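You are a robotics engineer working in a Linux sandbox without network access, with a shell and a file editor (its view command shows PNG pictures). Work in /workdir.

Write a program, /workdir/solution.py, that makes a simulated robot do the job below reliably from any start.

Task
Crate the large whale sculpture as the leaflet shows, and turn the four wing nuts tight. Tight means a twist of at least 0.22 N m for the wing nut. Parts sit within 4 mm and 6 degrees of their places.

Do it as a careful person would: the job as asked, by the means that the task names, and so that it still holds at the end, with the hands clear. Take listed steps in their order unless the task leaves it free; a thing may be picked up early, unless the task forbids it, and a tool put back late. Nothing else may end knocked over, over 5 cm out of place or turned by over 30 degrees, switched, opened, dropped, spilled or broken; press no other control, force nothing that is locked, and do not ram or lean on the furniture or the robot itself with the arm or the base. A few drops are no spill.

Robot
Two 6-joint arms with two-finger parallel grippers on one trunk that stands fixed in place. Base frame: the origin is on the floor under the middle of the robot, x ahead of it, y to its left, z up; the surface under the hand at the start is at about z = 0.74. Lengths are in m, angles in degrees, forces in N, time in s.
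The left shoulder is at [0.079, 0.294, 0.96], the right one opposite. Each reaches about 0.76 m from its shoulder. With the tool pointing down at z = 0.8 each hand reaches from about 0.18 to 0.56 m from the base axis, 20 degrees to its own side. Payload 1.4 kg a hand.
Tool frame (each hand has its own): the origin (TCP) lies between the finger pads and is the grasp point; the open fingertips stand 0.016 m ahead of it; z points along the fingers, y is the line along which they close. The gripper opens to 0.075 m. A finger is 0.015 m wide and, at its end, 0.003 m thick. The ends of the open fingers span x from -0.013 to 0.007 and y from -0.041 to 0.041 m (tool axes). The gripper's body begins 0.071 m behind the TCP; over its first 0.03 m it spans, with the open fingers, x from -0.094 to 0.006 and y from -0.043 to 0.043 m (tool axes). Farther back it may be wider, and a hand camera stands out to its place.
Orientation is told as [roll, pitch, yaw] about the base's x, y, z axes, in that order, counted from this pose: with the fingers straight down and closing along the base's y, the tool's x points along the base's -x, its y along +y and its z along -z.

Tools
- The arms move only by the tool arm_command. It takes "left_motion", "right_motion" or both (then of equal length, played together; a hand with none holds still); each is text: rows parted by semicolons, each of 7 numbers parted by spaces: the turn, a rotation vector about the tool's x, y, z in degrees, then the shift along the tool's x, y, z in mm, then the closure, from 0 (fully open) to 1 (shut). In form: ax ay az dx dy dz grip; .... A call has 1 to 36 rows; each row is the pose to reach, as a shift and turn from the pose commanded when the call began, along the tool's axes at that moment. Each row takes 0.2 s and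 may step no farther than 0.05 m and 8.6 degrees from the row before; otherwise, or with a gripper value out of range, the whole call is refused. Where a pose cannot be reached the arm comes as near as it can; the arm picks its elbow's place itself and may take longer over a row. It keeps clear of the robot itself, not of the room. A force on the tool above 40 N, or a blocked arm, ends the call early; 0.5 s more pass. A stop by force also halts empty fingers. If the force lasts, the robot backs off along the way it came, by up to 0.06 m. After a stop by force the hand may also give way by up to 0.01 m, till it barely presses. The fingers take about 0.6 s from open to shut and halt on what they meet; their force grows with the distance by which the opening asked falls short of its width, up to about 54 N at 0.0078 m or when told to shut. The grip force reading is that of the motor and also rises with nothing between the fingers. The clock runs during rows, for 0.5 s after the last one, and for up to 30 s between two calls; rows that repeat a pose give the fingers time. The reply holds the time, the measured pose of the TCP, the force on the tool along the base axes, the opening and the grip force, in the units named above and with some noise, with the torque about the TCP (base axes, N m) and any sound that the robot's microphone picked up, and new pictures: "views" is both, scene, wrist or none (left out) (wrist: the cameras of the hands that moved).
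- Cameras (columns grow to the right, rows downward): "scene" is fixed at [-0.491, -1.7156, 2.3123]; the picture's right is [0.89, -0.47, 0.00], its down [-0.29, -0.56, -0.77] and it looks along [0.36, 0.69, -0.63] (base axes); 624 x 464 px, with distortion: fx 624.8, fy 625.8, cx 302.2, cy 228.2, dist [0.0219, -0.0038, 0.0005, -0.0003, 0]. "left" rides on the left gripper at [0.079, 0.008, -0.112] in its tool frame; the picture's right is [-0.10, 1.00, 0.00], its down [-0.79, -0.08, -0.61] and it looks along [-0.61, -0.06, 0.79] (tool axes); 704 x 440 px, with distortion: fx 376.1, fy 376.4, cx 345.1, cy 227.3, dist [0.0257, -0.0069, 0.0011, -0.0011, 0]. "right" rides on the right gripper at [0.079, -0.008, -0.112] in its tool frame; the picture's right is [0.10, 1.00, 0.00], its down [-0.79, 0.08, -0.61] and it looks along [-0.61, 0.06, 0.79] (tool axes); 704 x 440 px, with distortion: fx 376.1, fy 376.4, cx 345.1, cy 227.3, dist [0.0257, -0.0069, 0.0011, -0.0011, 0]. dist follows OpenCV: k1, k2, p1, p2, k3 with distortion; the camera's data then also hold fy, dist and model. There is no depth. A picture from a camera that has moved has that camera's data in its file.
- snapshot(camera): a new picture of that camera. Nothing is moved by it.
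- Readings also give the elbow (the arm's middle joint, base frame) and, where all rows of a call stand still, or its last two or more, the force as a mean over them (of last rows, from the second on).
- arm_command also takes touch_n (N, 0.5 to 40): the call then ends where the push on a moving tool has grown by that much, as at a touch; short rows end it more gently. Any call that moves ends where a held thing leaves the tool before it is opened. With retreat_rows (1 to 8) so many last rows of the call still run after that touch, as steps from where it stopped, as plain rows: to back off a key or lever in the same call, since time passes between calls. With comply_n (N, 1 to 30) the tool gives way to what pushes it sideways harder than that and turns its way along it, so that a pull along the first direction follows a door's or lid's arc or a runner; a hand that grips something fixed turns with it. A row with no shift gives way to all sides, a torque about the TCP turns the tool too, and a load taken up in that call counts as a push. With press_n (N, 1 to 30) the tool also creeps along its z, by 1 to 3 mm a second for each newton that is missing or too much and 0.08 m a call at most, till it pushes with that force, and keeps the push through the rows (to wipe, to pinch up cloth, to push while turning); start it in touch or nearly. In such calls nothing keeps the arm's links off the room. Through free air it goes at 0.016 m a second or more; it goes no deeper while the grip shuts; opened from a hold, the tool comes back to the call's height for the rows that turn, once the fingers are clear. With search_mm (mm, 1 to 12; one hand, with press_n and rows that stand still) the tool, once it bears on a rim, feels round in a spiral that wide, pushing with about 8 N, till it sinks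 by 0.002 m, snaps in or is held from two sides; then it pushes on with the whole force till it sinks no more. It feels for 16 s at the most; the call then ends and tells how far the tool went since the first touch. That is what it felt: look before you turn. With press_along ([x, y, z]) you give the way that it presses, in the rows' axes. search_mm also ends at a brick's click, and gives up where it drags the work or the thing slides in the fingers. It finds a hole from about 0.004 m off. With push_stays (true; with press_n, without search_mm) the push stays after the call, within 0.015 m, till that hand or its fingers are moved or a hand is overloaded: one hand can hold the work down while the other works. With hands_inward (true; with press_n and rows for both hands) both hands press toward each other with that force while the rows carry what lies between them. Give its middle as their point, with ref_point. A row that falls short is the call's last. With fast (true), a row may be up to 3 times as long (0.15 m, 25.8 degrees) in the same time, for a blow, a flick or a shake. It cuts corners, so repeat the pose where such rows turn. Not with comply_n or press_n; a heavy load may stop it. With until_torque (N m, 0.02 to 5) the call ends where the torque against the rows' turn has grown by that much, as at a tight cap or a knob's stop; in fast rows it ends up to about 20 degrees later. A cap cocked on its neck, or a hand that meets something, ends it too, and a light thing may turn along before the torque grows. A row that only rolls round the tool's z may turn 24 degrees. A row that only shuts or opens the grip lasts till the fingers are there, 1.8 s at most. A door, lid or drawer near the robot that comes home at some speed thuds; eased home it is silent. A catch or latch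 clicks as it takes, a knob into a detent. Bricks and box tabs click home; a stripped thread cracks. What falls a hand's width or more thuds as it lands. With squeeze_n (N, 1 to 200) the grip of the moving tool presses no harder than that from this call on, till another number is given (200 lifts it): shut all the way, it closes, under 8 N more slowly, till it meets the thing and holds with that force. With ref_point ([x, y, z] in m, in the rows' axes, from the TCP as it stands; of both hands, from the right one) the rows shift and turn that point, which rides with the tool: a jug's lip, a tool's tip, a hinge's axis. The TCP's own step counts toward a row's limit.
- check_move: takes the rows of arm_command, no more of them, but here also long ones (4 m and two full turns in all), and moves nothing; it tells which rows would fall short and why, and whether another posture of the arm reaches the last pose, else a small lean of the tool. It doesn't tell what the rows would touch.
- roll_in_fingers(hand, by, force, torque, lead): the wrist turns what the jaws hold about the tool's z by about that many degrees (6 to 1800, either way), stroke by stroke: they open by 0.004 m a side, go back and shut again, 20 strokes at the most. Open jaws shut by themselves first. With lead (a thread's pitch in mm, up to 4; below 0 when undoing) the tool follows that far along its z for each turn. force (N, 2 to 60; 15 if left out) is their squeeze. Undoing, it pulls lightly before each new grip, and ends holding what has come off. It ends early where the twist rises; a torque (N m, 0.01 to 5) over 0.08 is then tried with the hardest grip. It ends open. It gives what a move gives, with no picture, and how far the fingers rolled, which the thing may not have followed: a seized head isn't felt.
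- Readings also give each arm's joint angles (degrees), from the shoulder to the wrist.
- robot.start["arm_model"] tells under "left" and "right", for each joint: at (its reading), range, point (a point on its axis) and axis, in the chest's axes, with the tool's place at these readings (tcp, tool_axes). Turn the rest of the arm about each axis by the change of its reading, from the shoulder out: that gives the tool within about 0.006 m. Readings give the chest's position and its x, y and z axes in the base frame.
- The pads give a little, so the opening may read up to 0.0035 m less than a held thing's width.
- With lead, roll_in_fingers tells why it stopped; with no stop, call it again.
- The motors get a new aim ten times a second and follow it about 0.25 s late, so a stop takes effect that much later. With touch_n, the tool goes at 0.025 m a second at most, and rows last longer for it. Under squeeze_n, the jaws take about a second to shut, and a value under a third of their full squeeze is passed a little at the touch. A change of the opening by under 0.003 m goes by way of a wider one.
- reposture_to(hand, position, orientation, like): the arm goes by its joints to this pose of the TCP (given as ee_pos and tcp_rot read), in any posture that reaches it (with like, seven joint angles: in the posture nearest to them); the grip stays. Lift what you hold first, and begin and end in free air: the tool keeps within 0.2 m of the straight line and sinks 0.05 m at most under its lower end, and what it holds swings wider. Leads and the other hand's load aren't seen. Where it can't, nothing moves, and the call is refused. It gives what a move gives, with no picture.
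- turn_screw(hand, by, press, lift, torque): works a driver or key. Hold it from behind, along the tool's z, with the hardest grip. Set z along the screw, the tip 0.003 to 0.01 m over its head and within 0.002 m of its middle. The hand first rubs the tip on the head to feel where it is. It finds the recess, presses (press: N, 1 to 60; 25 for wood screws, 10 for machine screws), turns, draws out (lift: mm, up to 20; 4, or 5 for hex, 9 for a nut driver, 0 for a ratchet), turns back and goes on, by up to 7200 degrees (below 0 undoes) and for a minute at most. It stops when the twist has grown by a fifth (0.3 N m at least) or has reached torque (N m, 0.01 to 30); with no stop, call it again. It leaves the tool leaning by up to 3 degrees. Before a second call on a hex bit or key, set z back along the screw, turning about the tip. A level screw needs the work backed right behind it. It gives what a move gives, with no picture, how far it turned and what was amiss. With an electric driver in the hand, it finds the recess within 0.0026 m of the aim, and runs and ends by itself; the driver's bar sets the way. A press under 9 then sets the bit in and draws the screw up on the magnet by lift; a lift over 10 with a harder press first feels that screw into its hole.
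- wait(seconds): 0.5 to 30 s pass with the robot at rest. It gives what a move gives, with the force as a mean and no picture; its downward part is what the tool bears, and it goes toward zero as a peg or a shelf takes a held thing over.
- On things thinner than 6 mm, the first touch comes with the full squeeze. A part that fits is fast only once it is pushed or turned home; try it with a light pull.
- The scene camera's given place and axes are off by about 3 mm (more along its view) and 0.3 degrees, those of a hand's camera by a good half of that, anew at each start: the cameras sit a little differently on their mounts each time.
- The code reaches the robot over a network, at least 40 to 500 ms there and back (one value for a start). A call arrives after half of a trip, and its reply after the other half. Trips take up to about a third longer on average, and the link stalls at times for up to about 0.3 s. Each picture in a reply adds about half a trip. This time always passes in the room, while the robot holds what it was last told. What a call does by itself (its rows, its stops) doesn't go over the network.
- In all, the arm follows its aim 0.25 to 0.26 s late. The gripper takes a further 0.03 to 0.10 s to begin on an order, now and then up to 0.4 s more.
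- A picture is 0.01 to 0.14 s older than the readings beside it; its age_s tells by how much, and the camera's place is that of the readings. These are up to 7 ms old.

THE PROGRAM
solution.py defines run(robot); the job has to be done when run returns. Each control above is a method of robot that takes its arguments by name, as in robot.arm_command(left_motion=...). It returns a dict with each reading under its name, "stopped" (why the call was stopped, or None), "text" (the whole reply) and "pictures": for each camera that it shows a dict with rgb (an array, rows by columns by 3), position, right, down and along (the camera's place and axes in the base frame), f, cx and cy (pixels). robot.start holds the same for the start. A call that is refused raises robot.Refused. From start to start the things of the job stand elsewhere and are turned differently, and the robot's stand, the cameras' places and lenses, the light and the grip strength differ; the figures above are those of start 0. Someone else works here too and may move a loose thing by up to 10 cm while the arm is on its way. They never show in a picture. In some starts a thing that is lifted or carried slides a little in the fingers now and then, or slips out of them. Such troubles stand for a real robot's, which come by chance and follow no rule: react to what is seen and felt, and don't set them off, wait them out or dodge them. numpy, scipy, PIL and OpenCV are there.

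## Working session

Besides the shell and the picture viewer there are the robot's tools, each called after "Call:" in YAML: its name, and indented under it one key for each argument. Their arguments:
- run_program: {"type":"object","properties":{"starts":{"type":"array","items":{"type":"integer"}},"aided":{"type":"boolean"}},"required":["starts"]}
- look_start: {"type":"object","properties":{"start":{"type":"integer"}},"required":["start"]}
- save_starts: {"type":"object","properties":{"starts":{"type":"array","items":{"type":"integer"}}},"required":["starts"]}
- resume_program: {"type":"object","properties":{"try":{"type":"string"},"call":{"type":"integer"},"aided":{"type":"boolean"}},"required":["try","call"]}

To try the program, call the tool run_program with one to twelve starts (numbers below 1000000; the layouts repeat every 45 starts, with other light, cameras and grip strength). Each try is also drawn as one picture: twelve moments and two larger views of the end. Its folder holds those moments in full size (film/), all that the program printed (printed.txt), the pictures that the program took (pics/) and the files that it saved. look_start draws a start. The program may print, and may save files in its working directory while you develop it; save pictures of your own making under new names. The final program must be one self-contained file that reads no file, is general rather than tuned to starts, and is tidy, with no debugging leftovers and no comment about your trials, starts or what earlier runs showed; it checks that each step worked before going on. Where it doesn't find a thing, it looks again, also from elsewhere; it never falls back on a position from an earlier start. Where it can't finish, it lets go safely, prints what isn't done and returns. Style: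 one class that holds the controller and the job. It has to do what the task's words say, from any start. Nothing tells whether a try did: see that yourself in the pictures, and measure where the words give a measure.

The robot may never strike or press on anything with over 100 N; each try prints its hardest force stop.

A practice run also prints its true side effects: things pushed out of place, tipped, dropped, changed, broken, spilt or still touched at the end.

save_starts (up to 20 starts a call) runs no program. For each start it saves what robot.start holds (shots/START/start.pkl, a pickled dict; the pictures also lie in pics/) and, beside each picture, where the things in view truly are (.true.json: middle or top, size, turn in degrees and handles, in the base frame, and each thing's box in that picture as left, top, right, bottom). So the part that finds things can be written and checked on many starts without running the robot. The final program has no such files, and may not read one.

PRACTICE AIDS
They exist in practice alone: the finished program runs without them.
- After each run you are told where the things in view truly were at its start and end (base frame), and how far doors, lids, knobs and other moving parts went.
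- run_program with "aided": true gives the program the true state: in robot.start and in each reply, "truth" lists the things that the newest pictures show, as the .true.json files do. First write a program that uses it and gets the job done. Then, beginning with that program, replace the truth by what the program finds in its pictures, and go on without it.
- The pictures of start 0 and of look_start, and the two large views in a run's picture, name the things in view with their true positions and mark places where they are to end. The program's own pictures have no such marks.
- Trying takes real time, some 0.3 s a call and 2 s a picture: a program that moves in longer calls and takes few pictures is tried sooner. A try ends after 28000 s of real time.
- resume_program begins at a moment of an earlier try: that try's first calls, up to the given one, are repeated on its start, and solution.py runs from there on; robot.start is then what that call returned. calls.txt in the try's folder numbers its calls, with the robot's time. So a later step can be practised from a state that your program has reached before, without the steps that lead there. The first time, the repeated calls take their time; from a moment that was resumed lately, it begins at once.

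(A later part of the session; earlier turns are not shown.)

```bash
cd /workdir && sed -n 1,340p src/g_job.py
```

```text
# ---------------------------------------------------------------- the controller and the job

BENCH = np.array([[-260, -600], [268, 580]]) * MM       # where the loose parts may lie
OPEN = 0.075
STANDOFF = 0.035                                        # how far back along the fingers a grasp begins
PLAY = 0.011                                            # how much wider than a part the fingers come to it
PARKED = np.radians([-8, -22, 105, 80, 90, 0])


class Crater:
    def __init__(self, robot):
        self.robot, self.kit, self.room, self.stand = robot, make_kit(), room_shape(), stand_shape()
        self.steps = make_steps(self.kit)
        self.arms = [Record(name=name, side=side, at=k * ARM_STATES, balls=hand_balls(side), q=None, play=np.zeros(6),
                            sag=np.zeros(6), grip=0.0, held=None, mat=None, lookouts=lookouts(side))
                     for k, (name, side) in enumerate((("left", -1), ("right", 1)))]
        self.left, self.right = self.arms
        self.x = np.tile(np.concatenate([mean for mean, _ in ERRORS]), 2)
        self.P = np.diag(np.tile(np.concatenate([sd for _, sd in ERRORS]), 2) ** 2)
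        for axis, (where, doubt) in enumerate(((0.46, 0.07), (-0.07, 0.08), (0.74 - TABLE * MM, 0.004))):
            both = [arm.at + ROOT.start + axis for arm in self.arms]
            self.x[both] = -where
            self.P[np.ix_(both, both)] += doubt ** 2
        self.things = []
        self.base = self.add_thing(self.kit.base, pose(), np.zeros((6, 6)))
        self.read(robot.start)
        for arm in self.arms:
            arm.aim = chain(arm.side, arm.q)[6]
            self.find_mount(arm, robot.start["pictures"][arm.name])

    # ------------------------------------------------------------ readings and the filter

    def call(self, control, **arguments):
        reply = getattr(self.robot, control)(**arguments)
        self.read(reply)
        return reply

    def read(self, reply):
        """Takes in the readings; the joint angles are rounded, so the tool's pose is used to refine them."""
        for arm in self.arms:
            q = np.radians(np.delete(reply[arm.name + "_joint angles"], 2))
            R = Rotation.from_euler("xyz", reply[arm.name + "_tcp_rot"], degrees=True).as_matrix() * (-1, 1, -1)
            frames = chain(arm.side, q)
            weights = np.repeat([1 / (0.05 * MM), 1 / (0.03 * DEG)], 3)
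            A = np.vstack([jacobian(arm.side, frames) * weights[:, None], np.eye(6) * weights[3]])
            miss = offset(frames[6], pose(reply[arm.name + "_ee_pos"], R)) * weights
            q = q + np.linalg.lstsq(A, np.r_[miss, np.zeros(6)], rcond=None)[0]
            if arm.q is not None:
                self.note_motion(arm, q - arm.q)
            arm.q, arm.width = q, reply[arm.name + "_gripper_width"]
            arm.force = np.array(reply.get(arm.name + "_mean force", reply[arm.name + "_wrist_force"]))
            arm.torque = np.array(reply[arm.name + "_torque"])

    def note_motion(self, arm, step):
        """The joints' play is taken up against the motion, and what held only for the last posture fades."""
        step = np.where(np.abs(step) > 0.06 * DEG, step, 0)
        arm.play = np.clip(arm.play - step / (0.3 * DEG), -1, 1)
        keep, local = np.exp(-norm(step) / (40 * DEG)), np.arange(LOCAL.start, LOCAL.stop) + arm.at
        self.x[local] *= keep
        self.P[local] *= keep
        self.P[:, local] *= keep
        self.P[local, local] += (1 - keep ** 2) * ERRORS[1][1] ** 2

    def add_thing(self, part, T, cov):
        thing = Record(part=part, at=len(self.P), arm=None, seat=None, lost=False)
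        self.P = np.pad(self.P, (0, 6))
        self.things.append(thing)
        self.reset(thing, T, cov)
        return thing

    def reset(self, thing, T, cov, arm=None):
        """Forgets what was known of the thing's pose; T is in the tool's frame if an arm holds it."""
        own = slice(thing.at, thing.at + 6)
        self.P[own], self.P[:, own] = 0, 0
        self.P[own, own] = cov
        thing.T, thing.arm = T, arm

    def joint_errors(self, arm, q):
        """How far the joints are from their readings, and what each of the filter's terms adds to that."""
        torque = weight_torques(arm.side, chain(arm.side, q), arm.held.part.weight if arm.held else 0.0)
        terms = np.stack(np.broadcast_arrays(1.0, 1.0, arm.play, torque, np.tanh(torque / 0.05)), -2)
        return (terms * self.x[arm.at:arm.at + ROOT.start].reshape(5, 6)).sum(-2), terms

    def root(self, arm):
        errors = self.x[arm.at:][ROOT]
        return shifted(swung(pose(), errors[3:], shoulder(arm.side)), errors[:3])

    def frames(self, arm, q=None):
        """The true frames of the arm's joints and of its tool at the readings q."""
        q = arm.q if q is None else q
        root = self.root(arm)
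        frames = [root @ F for F in chain(arm.side, q + self.joint_errors(arm, q)[0])]
        return frames[:6] + [nudge(frames[6], self.x[arm.at:][TOOL])]

    def tool(self, arm, q=None):
        return self.frames(arm, q)[6]

    def readings_for(self, arm, T):
        """The readings at which the tool is truly at T; not finite where it cannot get there."""
        q = joints_for(arm.side, inv(self.root(arm)) @ T @ inv(nudge(pose(), self.x[arm.at:][TOOL])))
        return q - self.joint_errors(arm, q)[0]

    def tool_jacobian(self, arm):
        """How the filter's state nudges the tool, in its own axes."""
        frames, H = self.frames(arm), np.zeros((6, len(self.P)))
        own = H[:, arm.at:arm.at + ARM_STATES]
        own[:, :ROOT.start] = np.tile(jacobian(arm.side, frames), 5) * self.joint_errors(arm, arm.q)[1].ravel()
        own[:, ROOT] = adjoint(inv(frames[6]) @ pose(frames[0][:3, 3]))
        own[:, TOOL] = np.eye(6)
        return H

    def where(self, thing):
        return self.tool(thing.arm) @ thing.T if thing.arm else thing.T

    def sight_jacobian(self, arm, thing):
        """How the filter's state nudges the thing as the arm's camera sees it, in the thing's axes."""
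        H = np.zeros((6, len(self.P)))
        H[:, thing.at:thing.at + 6] = np.eye(6)
        if thing.arm is not arm:
            H -= adjoint(inv(self.where(thing)) @ self.tool(arm)) @ self.tool_jacobian(arm)
            if thing.arm:
                H += adjoint(inv(thing.T)) @ self.tool_jacobian(thing.arm)
        return H

    def update(self, H, S, step, info):
        """The Kalman update for a sighting whose nudge had the covariance S and came out as step."""
        gain = np.linalg.solve(S, H @ self.P).T
        change = gain @ step
        self.P = self.P - gain @ (S - np.linalg.inv(np.linalg.inv(S) + info)) @ gain.T
        self.P = (self.P + self.P.T) / 2
        self.x = self.x + change[:len(self.x)]
        for thing in self.things:
            thing.T = nudge(thing.T, change[thing.at:thing.at + 6])

    # ------------------------------------------------------------ seeing

    def find_mount(self, arm, picture):
        """Finds where the camera sits on the hand from the open fingers in its picture."""
        u, _, v = np.linalg.svd(np.c_[picture["right"], picture["down"], picture["along"]])
        view, shape, doubt = make_view(picture), fingertip_shape(), spread(2.2, 0.01)
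        view.T = inv(arm.aim) @ pose(picture["position"], u @ v)
        start = climb(lambda tries, blur: self.support([view], shape, tries, blur), pose(), doubt, (6, 4, 2, 1))[0]
        fit = fit_shape([view], shape, pose(), doubt, (), (4, 3, 2), start)
        arm.mount = view.T = inv(fit.T) @ view.T if fit.share > 0.7 else view.T
        arm.lens = Record(f=view.f, c=view.c, dist=view.dist, free=view.free & 1 - silhouette(view, finger_bodies(0), 12))

    def picture(self, arm):
        """A new view from the arm's camera, with the robot's own parts masked."""
        reply = self.call("arm_command", views="wrist", **{arm.name + "_motion": f"0 0 0 0 0 0 {arm.grip:.3f}"})
        view = make_view(reply["pictures"][arm.name])
        view.arm = arm
        view.T = self.tool(arm) @ arm.mount
        bodies = [apply(self.tool(arm), corners) for corners in finger_bodies(arm.width)]
        view.free &= 1 - silhouette(view, bodies, 5)
        other = self.other(arm)
        middles, radii = self.balls(other, other.q, other.width)
        cube = np.array([(x, y, z) for x in (-1, 1) for y in (-1, 1) for z in (-1, 1)]) * 0.85
        view.free &= 1 - silhouette(view, middles[:, None] + radii[:, None, None] * cube, 6)
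        return view

    def other(self, arm):
        return self.right if arm is self.left else self.left

    def scenery(self, *but):
        return [(t.part.shape, self.where(t)) for t in self.things if not any(t is b for b in but)]

    def track(self, view, thing, least=0.6, start=None):
        """Fits a thing to the newest view; if enough of its edges are there, the filter learns from it."""
        arm, shape = view.arm, thing.part.shape
        view.T = self.tool(arm) @ arm.mount
        T, others, H = self.where(thing), self.scenery(thing), self.sight_jacobian(arm, thing)
        S = H @ self.P @ H.T + spread(0.08, 0.03)
        points, tangents = visible_edges(view, shape, T, others)
        if len(points) < 12:
            return Record(found=False, share=0.0, seen=0.0)
        J = pixel_jacobian(view, points, trace(view, points, tangents, T)[1], T)
        doubt = np.sqrt(((J @ S) * J).sum(1).mean())
        fits = [fit_shape([view], shape, T, S, others, (5, 3, 2, 2) if doubt > 1 else (3, 2, 2), start)]
        if start is None and fits[0].share < 0.92:
            cov = 4 * S + spread(0.3, 0.03)
            sizes, ways = np.linalg.eigh(np.linalg.cholesky(cov).T @ J.T @ J @ np.linalg.cholesky(cov) / len(J))
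            ways = (np.linalg.cholesky(cov) @ ways / np.sqrt(np.maximum(sizes, 1))).T[-3:]
            starts = [nudge(T, way * pixels_off) for way in ways for pixels_off in (3, -3)]
            mask = view.free & 1 - self.cover(view, thing)
            blurs = [blur for blur in (8, 4, 2) if blur < 3 * max(doubt, 0.7)] + [1]
            starts.append(climb(lambda tries, blur: self.support([view], shape, tries, blur, [mask]), T, cov, blurs)[0])
            fits += [fit_shape([view], shape, T, cov, others, (3, 2, 2), start) for start in starts]
        for fit in fits:
            fit.step = offset(T, fit.T)
            fit.surprise = fit.step @ np.linalg.solve(S, fit.step)
        fit = max(fits, key=lambda f: f.share - 0.001 * f.surprise)
        fit.found = fit.share > least + 0.002 * fit.surprise and fit.seen > 10
        if fit.found:
            if fit.surprise > 25:
                self.doubt(arm, thing, fit.surprise / 12)
                return self.track(view, thing, least, fit.T)
            info = fit.info * min(1.0, (100 / fit.seen) ** 0.5) * fit.share ** 6
            self.update(H, S, fit.step, info @ np.linalg.inv(np.eye(6) + spread(0.05, 0.02) @ info))
        return fit

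    def doubt(self, arm, thing, factor):
        """Widens the filter's doubt about an arm and a thing after a sighting that it did not expect."""
        scale = np.ones(len(self.P))
        scale[arm.at:arm.at + ARM_STATES] = scale[thing.at:thing.at + 6] = factor ** 0.5
        self.P = self.P * np.outer(scale, scale)

    def cover(self, view, thing):
        """The mask of the things that are nearer to the camera than this one, or stand on it."""
        eye = view.T[:3, 3]
        far = np.inf if thing is self.base else norm(apply(self.where(thing), thing.part.shape.middle) - eye)
        bodies = [apply(T, corners) for shape, T in self.scenery(thing, self.base) for corners in shape.corners]
        return silhouette(view, [body for body in bodies if norm(body.mean(0) - eye) < far])

    @staticmethod
    def support(views, shape, tries, blur, masks=None):
        """How well the views bear out the shape's edges at each of the poses in tries."""
        found = [edge_support(v, shape, tries, blur, masks and masks[k]) for k, v in enumerate(views)]
        strength, number = np.sum(found, 0)
        return strength / (number + 0.25)

    def colours(self, view):
        """Masks of the bench's green mat and of the parts' colours, judged against the mat's own tint."""
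        if not hasattr(view, "masks"):
            red, blue, light = tints(view)
            green = (red < -0.04) & (blue < 0.06) & (light > 3.6) & (view.free > 0)
            if green.sum() > 20000 or view.arm.mat is None:
                view.arm.mat = [np.median(image[green]) for image in (red, blue, light)]
            red, blue, light = red - view.arm.mat[0], blue - view.arm.mat[1], light - view.arm.mat[2]
            masks = dict(mat=(red < 0.09) & (blue < 0.1) & (light > -1.0) & (light < 0.5),
                         wood=(red > 0.14) & (blue < 0.1) & (red < 0.95), red=red > 0.62,
                         grey=(red > 0.08) & (red < 0.5) & (blue > -0.08 + 0.2 * red))
            view.masks = {name: mask.astype(np.uint8) & view.free for name, mask in masks.items()}
            view.masks["mat"] = cv2.erode(view.masks["mat"], np.ones((5, 5), np.uint8))
        return view.masks

    def detect(self, views, part, rests, area, count=1, but=(), level=TABLE * MM):
        """Searches the views for parts of one kind that rest in the area and are not yet known; the best come first."""
        shape, others = part.shape, self.scenery(*but)
        pitch = float(np.clip(norm(shape.half) / 12, 3.5 * MM, 7 * MM))
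        bodies = [apply(P, corners) for s, P in others for corners in s.corners if level < 0 or s is not self.kit.base.shape]
        blank = [view.free & 1 - silhouette(view, bodies, 1) for view in views]
        tries = []
        for rest in rests:
            reach = norm(apply(rest, np.vstack(shape.corners))[:, :2]).max()
            period = part.period if rest is part.rests[0] else 2 * np.pi
            yaws = np.arange(0, period, np.clip(1.5 * pitch / reach, 3 * DEG, 15 * DEG))
            tries.append(self.plausible(views, blank, part, grid(area, pitch, level), about(2, yaws) @ rest))
        tries = np.concatenate(tries)
        scores = np.zeros((len(views), len(tries)))
        for k, (view, mask) in enumerate(zip(views, blank)):
            own = self.colour_votes([view], [mask], part, apply(tries, shape.core[:10]))[0] > 0.45
            if own.any():
                strength, number = edge_support(view, shape, tries[own], 3, mask, 60)
                scores[k, own] = (strength - 0.3 * number) / (number + 0.3)
        total, found = (np.maximum(scores, 0) ** 2).sum(0), []
        for _ in range(4 * count + 6 if len(tries) else 0):
            best = total.argmax()
            if total[best] < 0.01 or sum(fit.share > 0.85 for fit in found) >= count:
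                break
            T, k = tries[best], scores[:, best].argmax()
            total[norm(offset(T, tries) / np.repeat([2.5 * pitch, 0.5], 3)) < 1] = 0
            fit = self.rate(views, blank, part, self.refine(views[k], part, T, pitch, others, blank[k]), others)
            rivals = [f for f in found if distance(shape, apply(inv(f.T) @ fit.T, shape.core)).min() < 1 * MM]
            if fit.share > 0.78 and fit.merit > max([8] + [f.merit for f in rivals]):
                found = [f for f in found if not any(f is rival for rival in rivals)] + [fit]
                if fit.share > 0.85:
                    total[distance(shape, apply(inv(fit.T) @ tries, shape.core[:8])).min(1) < 4 * MM] = 0
        return sorted(found, key=lambda f: -f.merit)[:count]

    def colour_votes(self, views, blank, part, points):
        """For sets of points within a part: the best share of its colour in any view, and the worst share of mat."""
        votes = []
        for view, mask in zip(views, blank):
            at = cells(view, project(view, points))
            masks = self.colours(view)
            votes.append([(masks[part.colour][at] & mask[at]).mean(-1), masks["mat"][at].mean(-1)])
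        return np.max(votes, 0)

    def plausible(self, views, blank, part, places, turns):
        """The poses, of all turns at all places, at which the pictures show the part's colour."""
        core = apply(turns, part.shape.core)
        central = core[0, np.argmin(norm(core[0, :, :2]))] * EZ
        ring = central + np.c_[circle(0.25 * part.shape.half[:2].min(), n=5), np.zeros(5)]
        coloured, mat = self.colour_votes(views, blank, part, places[:, None] + ring)
        places = places[(coloured > 0.1) & (mat < 0.7)]
        tries = []
        for T, points in zip(turns, core):
            left = places
            for count, least, most in ((5, 0.3, 0.5), (16, 0.5, 0.26)):
                coloured, mat = self.colour_votes(views, blank, part, left[:, None] + points[:count])
                left = left[(coloured > least) & (mat < most)]
            tries.append(shifted(T, left))
        return np.concatenate(tries)

    def refine(self, view, part, T, pitch, others, mask):
        """Fits a rough find to a view."""
        shape = part.shape
        swing = min(pitch / norm(shape.half[:2]) / DEG, 12)
        cov = spread(np.array([pitch / MM, pitch / MM, 1.0]), np.array([0.3, 0.3, swing]), T[:3, :3].T)
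        start = climb(lambda tries, blur: self.support([view], shape, tries, blur, [mask]), T, cov, (2, 1), 120)[0]
        return fit_shape([view], shape, T, 2 * cov, others, (3, 2, 2), start).T

    def rate(self, views, blank, part, T, others):
        """Weighs what all views say for the pose T and for those that look nearly like it, and gives the best."""
        shape, cov, fits = part.shape, spread(2.2, 0.7), []
        for view, mask in zip(views, blank):
            if len(visible_edges(view, shape, T, others)[0]) > 25:
                start = climb(lambda tries, blur: self.support([view], shape, tries, blur, [mask]), T, cov, (3, 1), 100)[0]
                near = max((fit_shape([view], shape, T, cov, others, (3, 2), s) for s in (start, T)), key=lambda f: f.share)
                fits.append([fit_shape([view], shape, near.T @ guise, cov, others, (2,)) for guise in part.guises])
        if not fits:
            return Record(T=T, merit=0.0, share=0.0, lead=0.0)
        seen, share = np.moveaxis([[(f.seen, f.share) for f in row] for row in fits], -1, 0)
        merits = (seen * (share - 0.6)).sum(0)
        k = merits.argmax()
        weights = seen[:, k] * share[:, k] ** 6 + 1e-9
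        T = T @ part.guises[k]
        T = nudge(T, weights @ offset(T, np.array([row[k].T for row in fits])) / weights.sum())
        return Record(T=T, merit=merits[k], share=seen[:, k] @ share[:, k] / (seen[:, k].sum() + 1),
                      lead=merits[k] - np.delete(merits, k).max(initial=0))

    @staticmethod
    def resting(T, shift_mm, turn_deg):
        """The covariance of a thing that rests on something level."""
        return spread(np.array([shift_mm, shift_mm, 0.4]), np.array([0.25, 0.25, turn_deg]), T[:3, :3].T)

    def find_base(self, view):
        """Searches one view for the base while the arm's errors are still unknown."""
        shape, H = self.kit.base.shape, self.sight_jacobian(view.arm, self.base)
        S = H @ self.P @ H.T + spread(1, 0.1)
        tries = nudge(pose(), np.random.default_rng(0).standard_normal((30000, 6)) @ np.linalg.cholesky(S).T * 1.1)
        coloured, mat = self.colour_votes([view], [view.free], self.kit.base, apply(tries, PLATE_POINTS))
        tries = tries[(coloured > 0.35) & (mat < 0.15)]
        if not len(tries):
            return False
        scores = self.support([view], shape, tries, 8)
        near = np.linalg.inv(np.linalg.inv(S) + np.linalg.inv(spread(np.array([8, 8, 15]), np.array([3, 3, 3]))))
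        fits = []
```

```bash
cd /workdir && sed -n 340,660p src/g_job.py
```

```text
        fits = []
        for _ in range(10):
            T = tries[scores.argmax()]
            scores[norm(tries[:, :2, 3] - T[:2, 3]) < 12 * MM] = 0
            start = climb(lambda tries, blur: self.support([view], shape, tries, blur), T, near, (6, 4, 3, 2))[0]
            fits.append(fit_shape([view], shape, pose(), S, (), (6, 4, 3, 2, 2), start))
        best = max(fits, key=lambda f: f.share * f.seen / (f.seen + 100))
        return best.seen > 200 and self.track(view, self.base, 0.6, best.T).found

    # ------------------------------------------------------------ keeping clear

    def balls(self, arm, q, width, held=False):
        """Balls that cover the hand and forearm at the readings q, with points on what the hand holds."""
        frames = self.frames(arm, q)
        local, radii = spread_hand(arm.balls, width)
        if held and arm.held:
            shape = arm.held.part.shape
            skin = np.vstack([*shape.corners, shape.edges[::3, :3]])
            local, radii = np.vstack([local, apply(arm.held.T, skin)]), np.r_[radii, np.zeros(len(skin))]
        middles, more = arm_balls(arm.side, frames)
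        return np.concatenate([apply(frames[6], local), middles], -2), np.r_[radii, more]

    def clearance(self, arm, q, width, scenery, held=False, beside=None):
        """The least gap, up to 40 mm, between the arm and anything else, for each posture in q.
        beside holds the postures of the other arm to reckon with, if not its present one."""
        middles, radii = self.balls(arm, q, width, held)
        gaps = gaps_to([(self.room, pose()), (self.stand, self.root(arm)), *scenery], middles, radii, 40 * MM)
        gaps = np.minimum(gaps, middles[..., 2] - TABLE * MM - radii + 1 * MM).min(-1)
        other = self.other(arm)
        others, sizes = self.balls(other, np.atleast_2d(other.q if beside is None else beside), other.width, True)
        mine, its = (radii > 7 * MM) | (radii < 2 * MM), (sizes > 7 * MM) | (sizes < 2 * MM)
        apart = cdist(others[:, its].reshape(-1, 3), middles[..., mine, :].reshape(-1, 3)) - np.tile(sizes[its], len(others))[:, None]
        return np.minimum(gaps, (apart.min(0).reshape(*gaps.shape, -1) - radii[mine]).min(-1) - 20 * MM)

    def obstacles(self, *but):
        return self.scenery(*but, *[a.held for a in self.arms if a.held])

    # ------------------------------------------------------------ moving

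    def send(self, arm, aims, grip=None, **options):
        """Sends joint aims as rows. Returns why the motion was stopped, if it was."""
        arm.grip = arm.grip if grip is None else grip
        poses, before = chain(arm.side, np.array(aims))[6], arm.q
        while len(poses):
            steps = offset(arm.aim, poses[:36])
            turned = np.cumsum(norm(offset(np.concatenate([[arm.aim], poses[:len(steps) - 1]]), poses[:36])[:, 3:]))
            steps = steps[turned < 175 * DEG]
            rows = np.c_[steps[:, 3:] / DEG, steps[:, :3] / MM, np.full(len(steps), arm.grip)]
            text = ";".join(" ".join(f"{v:.3f}" for v in row) for row in rows)
            reply = self.call("arm_command", **{arm.name + "_motion": text}, **options)
            if reply["stopped"]:
                arm.aim = chain(arm.side, arm.q + arm.sag)[6]
                return reply["stopped"]
            arm.aim, poses = poses[len(steps) - 1], poses[len(steps):]
        return None

    def aim_of(self, arm):
        return joints_for(arm.side, arm.aim)

    def follow(self, arm, path, pace=45 * MM, grip=None, hold=0, learn=True, **options):
        """Goes along a path of readings, aiming ahead of each joint by what its friction holds it back."""
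        path = np.vstack([arm.q, path])
        poses = chain(arm.side, path)[6]
        steps = offset(poses[:-1], poses[1:])
        pace = np.broadcast_to(pace, len(path))[1:]
        time = np.r_[0, np.cumsum(np.maximum(norm(steps[:, :3]) / pace, norm(steps[:, 3:]) / (pace / MM * 0.11 + 2) / DEG))]
        count = max(1, int(np.ceil(time[-1] + (time[-1] > 2))))
        marks = np.arange(1, count + 1) if count < 4 else np.r_[0.5 + np.arange(count - 1), count - 1]
        rows = np.stack([np.interp(marks / marks[-1] * time[-1], time, joint) for joint in path.T], 1)
        rows[-1] = path[-1]
        aims, way, last = [], np.clip((self.aim_of(arm) - arm.q - arm.sag) / FRICTION, -1, 1), arm.q
        for q in rows:
            way = np.where(np.abs(q - last) > 0.04 * DEG, np.sign(q - last), 0.7 * way if count == 1 else way)
            aims.append(q + arm.sag + FRICTION * way)
            last = q
        stopped = self.send(arm, self.within_limits(arm, aims + aims[-1:] * hold), grip, **options)
        if learn and not stopped:
            self.learn_sag(arm, np.where(np.abs(arm.q - path[0]) > 0.15 * DEG, way, np.nan))
        return stopped

    def within_limits(self, arm, aims):
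        """The aims, with more of them where a step would be too long for one row."""
        result, last = [], self.aim_of(arm)
        for q in aims:
            q = np.clip(q, LIMITS[0] - np.radians([0, 0, 2, 0, 0, 0]), LIMITS[1])
            step = offset(chain(arm.side, last)[6], chain(arm.side, q)[6])
            count = int(max(norm(step[:3]) / (48 * MM), norm(step[3:]) / (8.3 * DEG))) + 1
            result += [last + (q - last) * (k + 1) / count for k in range(count)]
            last = q
        return result

    def learn_sag(self, arm, way):
        """What is left of the aim's lead beside friction is the load's doing."""
        lead = self.aim_of(arm) - arm.q
        moving = np.where(np.isnan(way), arm.sag, lead - FRICTION * np.nan_to_num(way))
        arm.sag = np.clip(arm.sag + 0.4 * (moving - arm.sag), lead - 1.5 * FRICTION, lead + 1.5 * FRICTION)

    def line(self, arm, goal, start=None):
        """The readings along the straight way of the tool to a goal."""
        start = self.tool(arm) if start is None else start
        step = offset(start, goal)
        count = 2 + int(max(norm(step[:3]) / (8 * MM), norm(step[3:]) / (4 * DEG)))
        return self.readings_for(arm, nudge(start, np.outer(np.arange(1, count + 1) / count, step)))

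    def slide(self, arm, goal, pace=15 * MM, **options):
        return self.follow(arm, self.line(arm, goal), pace, **options)

    def settle(self, arm, goal, within, point=(0, 0, 0), tries=5):
        """Corrects the tool till a point that rides with it is within so many metres of where it belongs."""
        for attempt in range(tries + 1):
            miss = norm((apply(self.tool(arm), point) - apply(goal, point)) * (1, 1, 0.5))
            if miss < within or attempt == tries:
                return miss
            self.follow(arm, self.readings_for(arm, goal), 6 * MM)

    def set_opening(self, arm, width, **options):
        return self.send(arm, [self.aim_of(arm)], float(np.clip(1 - width / OPEN, 0, 1)), **options)

    def raised(self, arm, q):
        """Postures above and behind q through which the arm may come to it or leave it."""
        T, result = self.tool(arm, q), []
        inward = unit((self.frames(arm, q)[0][:3, 3] - T[:3, 3]) * (1, 1, 0))
        for height in (T[2, 3] + 0.05, T[2, 3] + 0.11, 0.27):
            tries = shifted(T, EZ * max(height - T[2, 3], 0.02) + np.outer(np.arange(-2, 12) * 0.02, inward))
            postures = self.readings_for(arm, tries)
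            costs = strain(postures) + np.abs(np.arange(-2, 12)) * 0.15
            if np.isfinite(costs.min()):
                result.append(postures[costs.argmin()])
        return result

    def route(self, arm, goal, width):
        """The shortest of some ways through joint space that keeps clear, with the gap at each of its steps."""
        scenery, start = self.obstacles(), arm.q
        ends = self.tool(arm, np.array([start, goal]))[:, :3, 3]
        gaps_at_ends = self.clearance(arm, np.array([start, goal]), width, scenery, True)
        known = {}

        def leg(a, b):
            key = (a.tobytes(), b.tobytes())
            if key not in known:
                count = 2 + int(max(np.abs(b - a).max() / (3 * DEG), norm(np.subtract(*self.tool(arm, np.array([a, b]))[:, :3, 3])) / 0.012))
                path = a + np.outer(np.arange(1, count + 1) / count, b - a)
                gaps = self.clearance(arm, path, width, scenery, True)
                away = norm(self.tool(arm, path)[:, None, :3, 3] - ends)
                wanted = np.minimum((gaps_at_ends - 3 * MM + 0.2 * away).min(1), 28 * MM)
                known[key] = (path, gaps, (gaps - wanted).min())
            return known[key]

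        middles = [np.radians([a, 5, 75, 75, 90, a]) for a in (0, 30)]
        ways = [[start, *a, *m, *b, goal] for a in [[]] + [[q] for q in self.raised(arm, start)]
                for b in [[]] + [[q] for q in self.raised(arm, goal)] for m in [[]] + [[q] for q in middles]]
        ways.sort(key=lambda way: norm(np.diff(way, axis=0) * (1, 1, 1, 0.6, 0.5, 0.3)).sum() + 0.05 * len(way))
        best = None
        for way in ways:
            legs = []
            for a, b in zip(way, way[1:]):
                legs.append(leg(a, b))
                if best and legs[-1][2] <= best[0]:
                    break
            else:
                best = (min(l[2] for l in legs), np.vstack([l[0] for l in legs]), np.concatenate([l[1] for l in legs]))
                if best[0] >= 0:
                    break
        if best[0] < 0 and best[2].min() < min(4 * MM, gaps_at_ends.min() - 3 * MM):
            raise RuntimeError("there is no clear way for the " + arm.name + " arm")
        return best[1], best[2]

    def make_room(self, arm, postures):
        """Parks the other arm if it is in the way of these postures."""
        near, parked = (self.clearance(arm, postures, OPEN, [], True, beside) for beside in (None, PARKED))
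        if (near < np.minimum(parked, 15 * MM)).any():
            self.park(self.other(arm))

    def travel(self, arm, goal, width=None, hold=0):
        """Goes to the readings goal by a clear way, slowly where it is narrow."""
        if goal is not PARKED:
            self.make_room(arm, goal)
        try:
            path, gaps = self.route(arm, goal, max(arm.width, width or 0))
        except RuntimeError:
            if goal is PARKED or self.parked(self.other(arm)):
                raise
            self.park(self.other(arm))
            path, gaps = self.route(arm, goal, max(arm.width, width or 0))
        grip = None if width is None else 1 - width / OPEN
        pace = np.clip(8 * MM + 1.1 * np.r_[gaps[0], gaps], 12 * MM, 45 * MM)
        stopped = self.follow(arm, path, pace, grip, hold)
        if stopped:
            raise RuntimeError(f"the {arm.name} arm was stopped on its way: {stopped}")

    @staticmethod
    def parked(arm):
        return np.abs(PARKED - arm.q).max() < 4 * DEG

    def park(self, arm):
        """Folds the arm out of the way at its own side."""
        if not self.parked(arm):
            self.travel(arm, PARKED)

    def vantage(self, arm, points, ranges, slant, beside=None):
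        """The best posture, or None, from which the camera sees these points; slant gives the cost of each line of sight."""
        target, other = points.mean(0), self.other(arm)
        heading = np.arctan2(*(target - self.frames(arm)[0][:3, 3])[1::-1])
        turns = np.array([tool_turn(heading / DEG + yaw, tilt) for yaw in range(-105, 106, 15) for tilt in range(-20, 56, 10)])
        ray = arm.mount[:3, :3] @ unit([*((np.array((345, 95)) - arm.lens.c) / arm.lens.f), 1])
        tries = np.concatenate([pose(target - turns @ (arm.mount[:3, 3] + r * ray), turns) for r in ranges])
        postures = np.vstack([arm.q, self.readings_for(arm, tries)])
        postures = postures[np.isfinite(strain(postures))]
        cameras = self.tool(arm, postures) @ arm.mount
        sights = target - cameras[:, :3, 3]
        costs = (strain(postures) + slant(unit(sights)) + 0.1 * norm(postures - arm.q) + 0.2 * (norm(postures - arm.q) > 0)
                 + 4 * np.maximum(norm(sights) - ranges[0], 0))
        shown = self.sight(arm, cameras, points) > 0
        order = np.argsort(costs + 4 * (1 - shown.mean(1)))[:120]
        order = order[self.clearance(arm, postures[order], 0.02, self.obstacles(), True, beside) > 25 * MM]
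        middles, radii = self.balls(other, other.q if beside is None else np.atleast_2d(beside)[-1], other.width)
        for k in order:
            eye = cameras[k, :3, 3]
            rays = unit(points - eye)
            along = np.clip((middles - eye) @ rays.T, 0, norm(points - eye))
            shown[k] &= (norm(middles[:, None] - eye - along[..., None] * rays) > radii[:, None] + 3 * MM).all(0)
            for shape, T in self.obstacles():
                shown[k] &= ~hidden(shape, apply(inv(T), eye), apply(inv(T), points))
        order = order[shown[order].any(1)]
        return postures[min(order, key=lambda k: costs[k] + 4 * (1 - shown[k].mean()))] if len(order) else None

    def look_at(self, arm, points, ranges):
        """Takes the camera to a good place above some points; the view, or None if there is no such place."""
        goal = self.vantage(arm, np.atleast_2d(points), ranges, lambda sights: 4 * (1 + sights[:, 2]), PARKED)
        if goal is None:
            return None
        self.park(self.other(arm))
        self.travel(arm, goal, None if arm.held else 0.0)
        return self.picture(arm)

    # ------------------------------------------------------------ finding things

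    def scan(self, points, wishes):
        """Takes the view that shows the most of the points that are wished for, and lessens the wish for these."""
        options = []
        for arm in self.arms:
            cameras = self.tool(arm, arm.lookouts) @ arm.mount
            some = np.flatnonzero(wishes > 0.02 * wishes.max())[::1 + len(points) // 500]
            gains = self.sight(arm, cameras, points[some]) @ wishes[some]
            way = norm(arm.lookouts - arm.q) + 2.0 * (not self.parked(self.other(arm)))
            options += [(gains[k] / (1 + 0.15 * way[k]), arm, arm.lookouts[k]) for k in np.argsort(-gains)[:60]]
        for _, arm, goal in sorted(options, key=lambda option: -option[0]):
            if self.clearance(arm, goal, 0.0, self.obstacles(), True, PARKED) > 30 * MM:
                self.park(self.other(arm))
                self.travel(arm, goal, None if arm.held else 0.0)
                view = self.picture(arm)
                self.track(view, self.base)
                view.T = self.tool(arm) @ arm.mount
                shown = np.minimum(2 * self.sight(arm, view.T, points), 1)
                for shape, T in self.scenery():
                    shown[hidden(shape, apply(inv(T), view.T[:3, 3]), apply(inv(T), points))] *= 0.4
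                wishes *= 1 - 0.8 * shown
                return view
        raise RuntimeError("no arm can get to a place to look from")

    @staticmethod
    def sight(arm, cameras, points):
        """How well each camera pose shows each point past the shut fingers, from 0 to 1."""
        local = apply(inv(cameras), points)
        steep = (cameras[..., None, 2, 3] - points[:, 2]) / norm(local)
        inside = arm.lens.free[cells(arm.lens, pixels(arm.lens, local))] * (local[..., 2] > 0.05)
        return inside * np.clip(0.36 / norm(local), 0, 1) ** 2 * steep ** 2

    def first_sight(self, arm):
        """Looks for the base, to learn the arm's errors."""
        for x, y, reach in ((0, 0, 0.45), (-0.06, -0.09, 0.45), (0.06, 0.09, 0.45), (0.08, -0.08, 0.35), (-0.08, 0.08, 0.35)):
            view = self.look_at(arm, (x, y, 0), (reach, reach + 0.05, reach - 0.05))
            if view and self.find_base(view):
                return
        raise RuntimeError("the " + arm.name + " hand's camera does not find the base")

    def survey(self):
        """Looks over the bench till all parts are found."""
        kit, points = self.kit, grid(BENCH, 15 * MM, TABLE * MM + 2 * MM)
        wishes = 1.0 * (distance(kit.base.shape, points) > 0)
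        views = []
        for arm in self.arms:
            self.first_sight(arm)
        for looks in (9, 3, 3, 3, 3):
            views += [self.scan(points, wishes) for _ in range(looks)]
            mat = np.any([self.colours(view)["mat"][cells(view, project(view, points))] for view in views], 0)
            self.bench = np.percentile(points[mat, :2], (0.7, 99.3), 0)
            missing = self.identify(views)
            if not missing:
                break
            inside = (np.clip(points[:, :2], *self.bench) == points[:, :2]).all(1)
            free = np.min([distance(shape, apply(inv(T), points)) for shape, T in self.scenery()], 0) > 5 * MM
            wishes = np.where(mat, 0.05, 1) * inside * free * (wishes + 0.05)
        else:
            raise RuntimeError("not found: " + ", ".join(missing))
        for name, (filled, empty) in kit.racks.items():
            rack = self.of_kind(filled)[0]
            rack.part = empty
            for place in rack_places():
                self.add_thing(getattr(kit, name), rack.T @ place, self.resting(rack.T, 3, 1))

    def identify(self, views):
        """Searches the views for the parts that are not yet known, the large ones first; names those still missing."""
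        kit = self.kit
        wanted = [(kit.racks["long"][0], 1), (kit.racks["short"][0], 1), (kit.lid, 1), (kit.whale, 1), (kit.post, 4),
                  (kit.cradle, 2), (kit.nut, 4)]
        for part, count in wanted:
            for rests in (part.rests[:1], part.rests[1:]):
                missing = count - len(self.of_kind(part))
                for fit in self.detect(views, part, rests, self.bench, missing) if missing and rests else ():
                    self.add_thing(part, fit.T, self.resting(fit.T, 3, 2))
        return [part.name for part, count in wanted if len(self.of_kind(part)) < count]

    def of_kind(self, part):
        return [thing for thing in self.things if thing.part is part]
```

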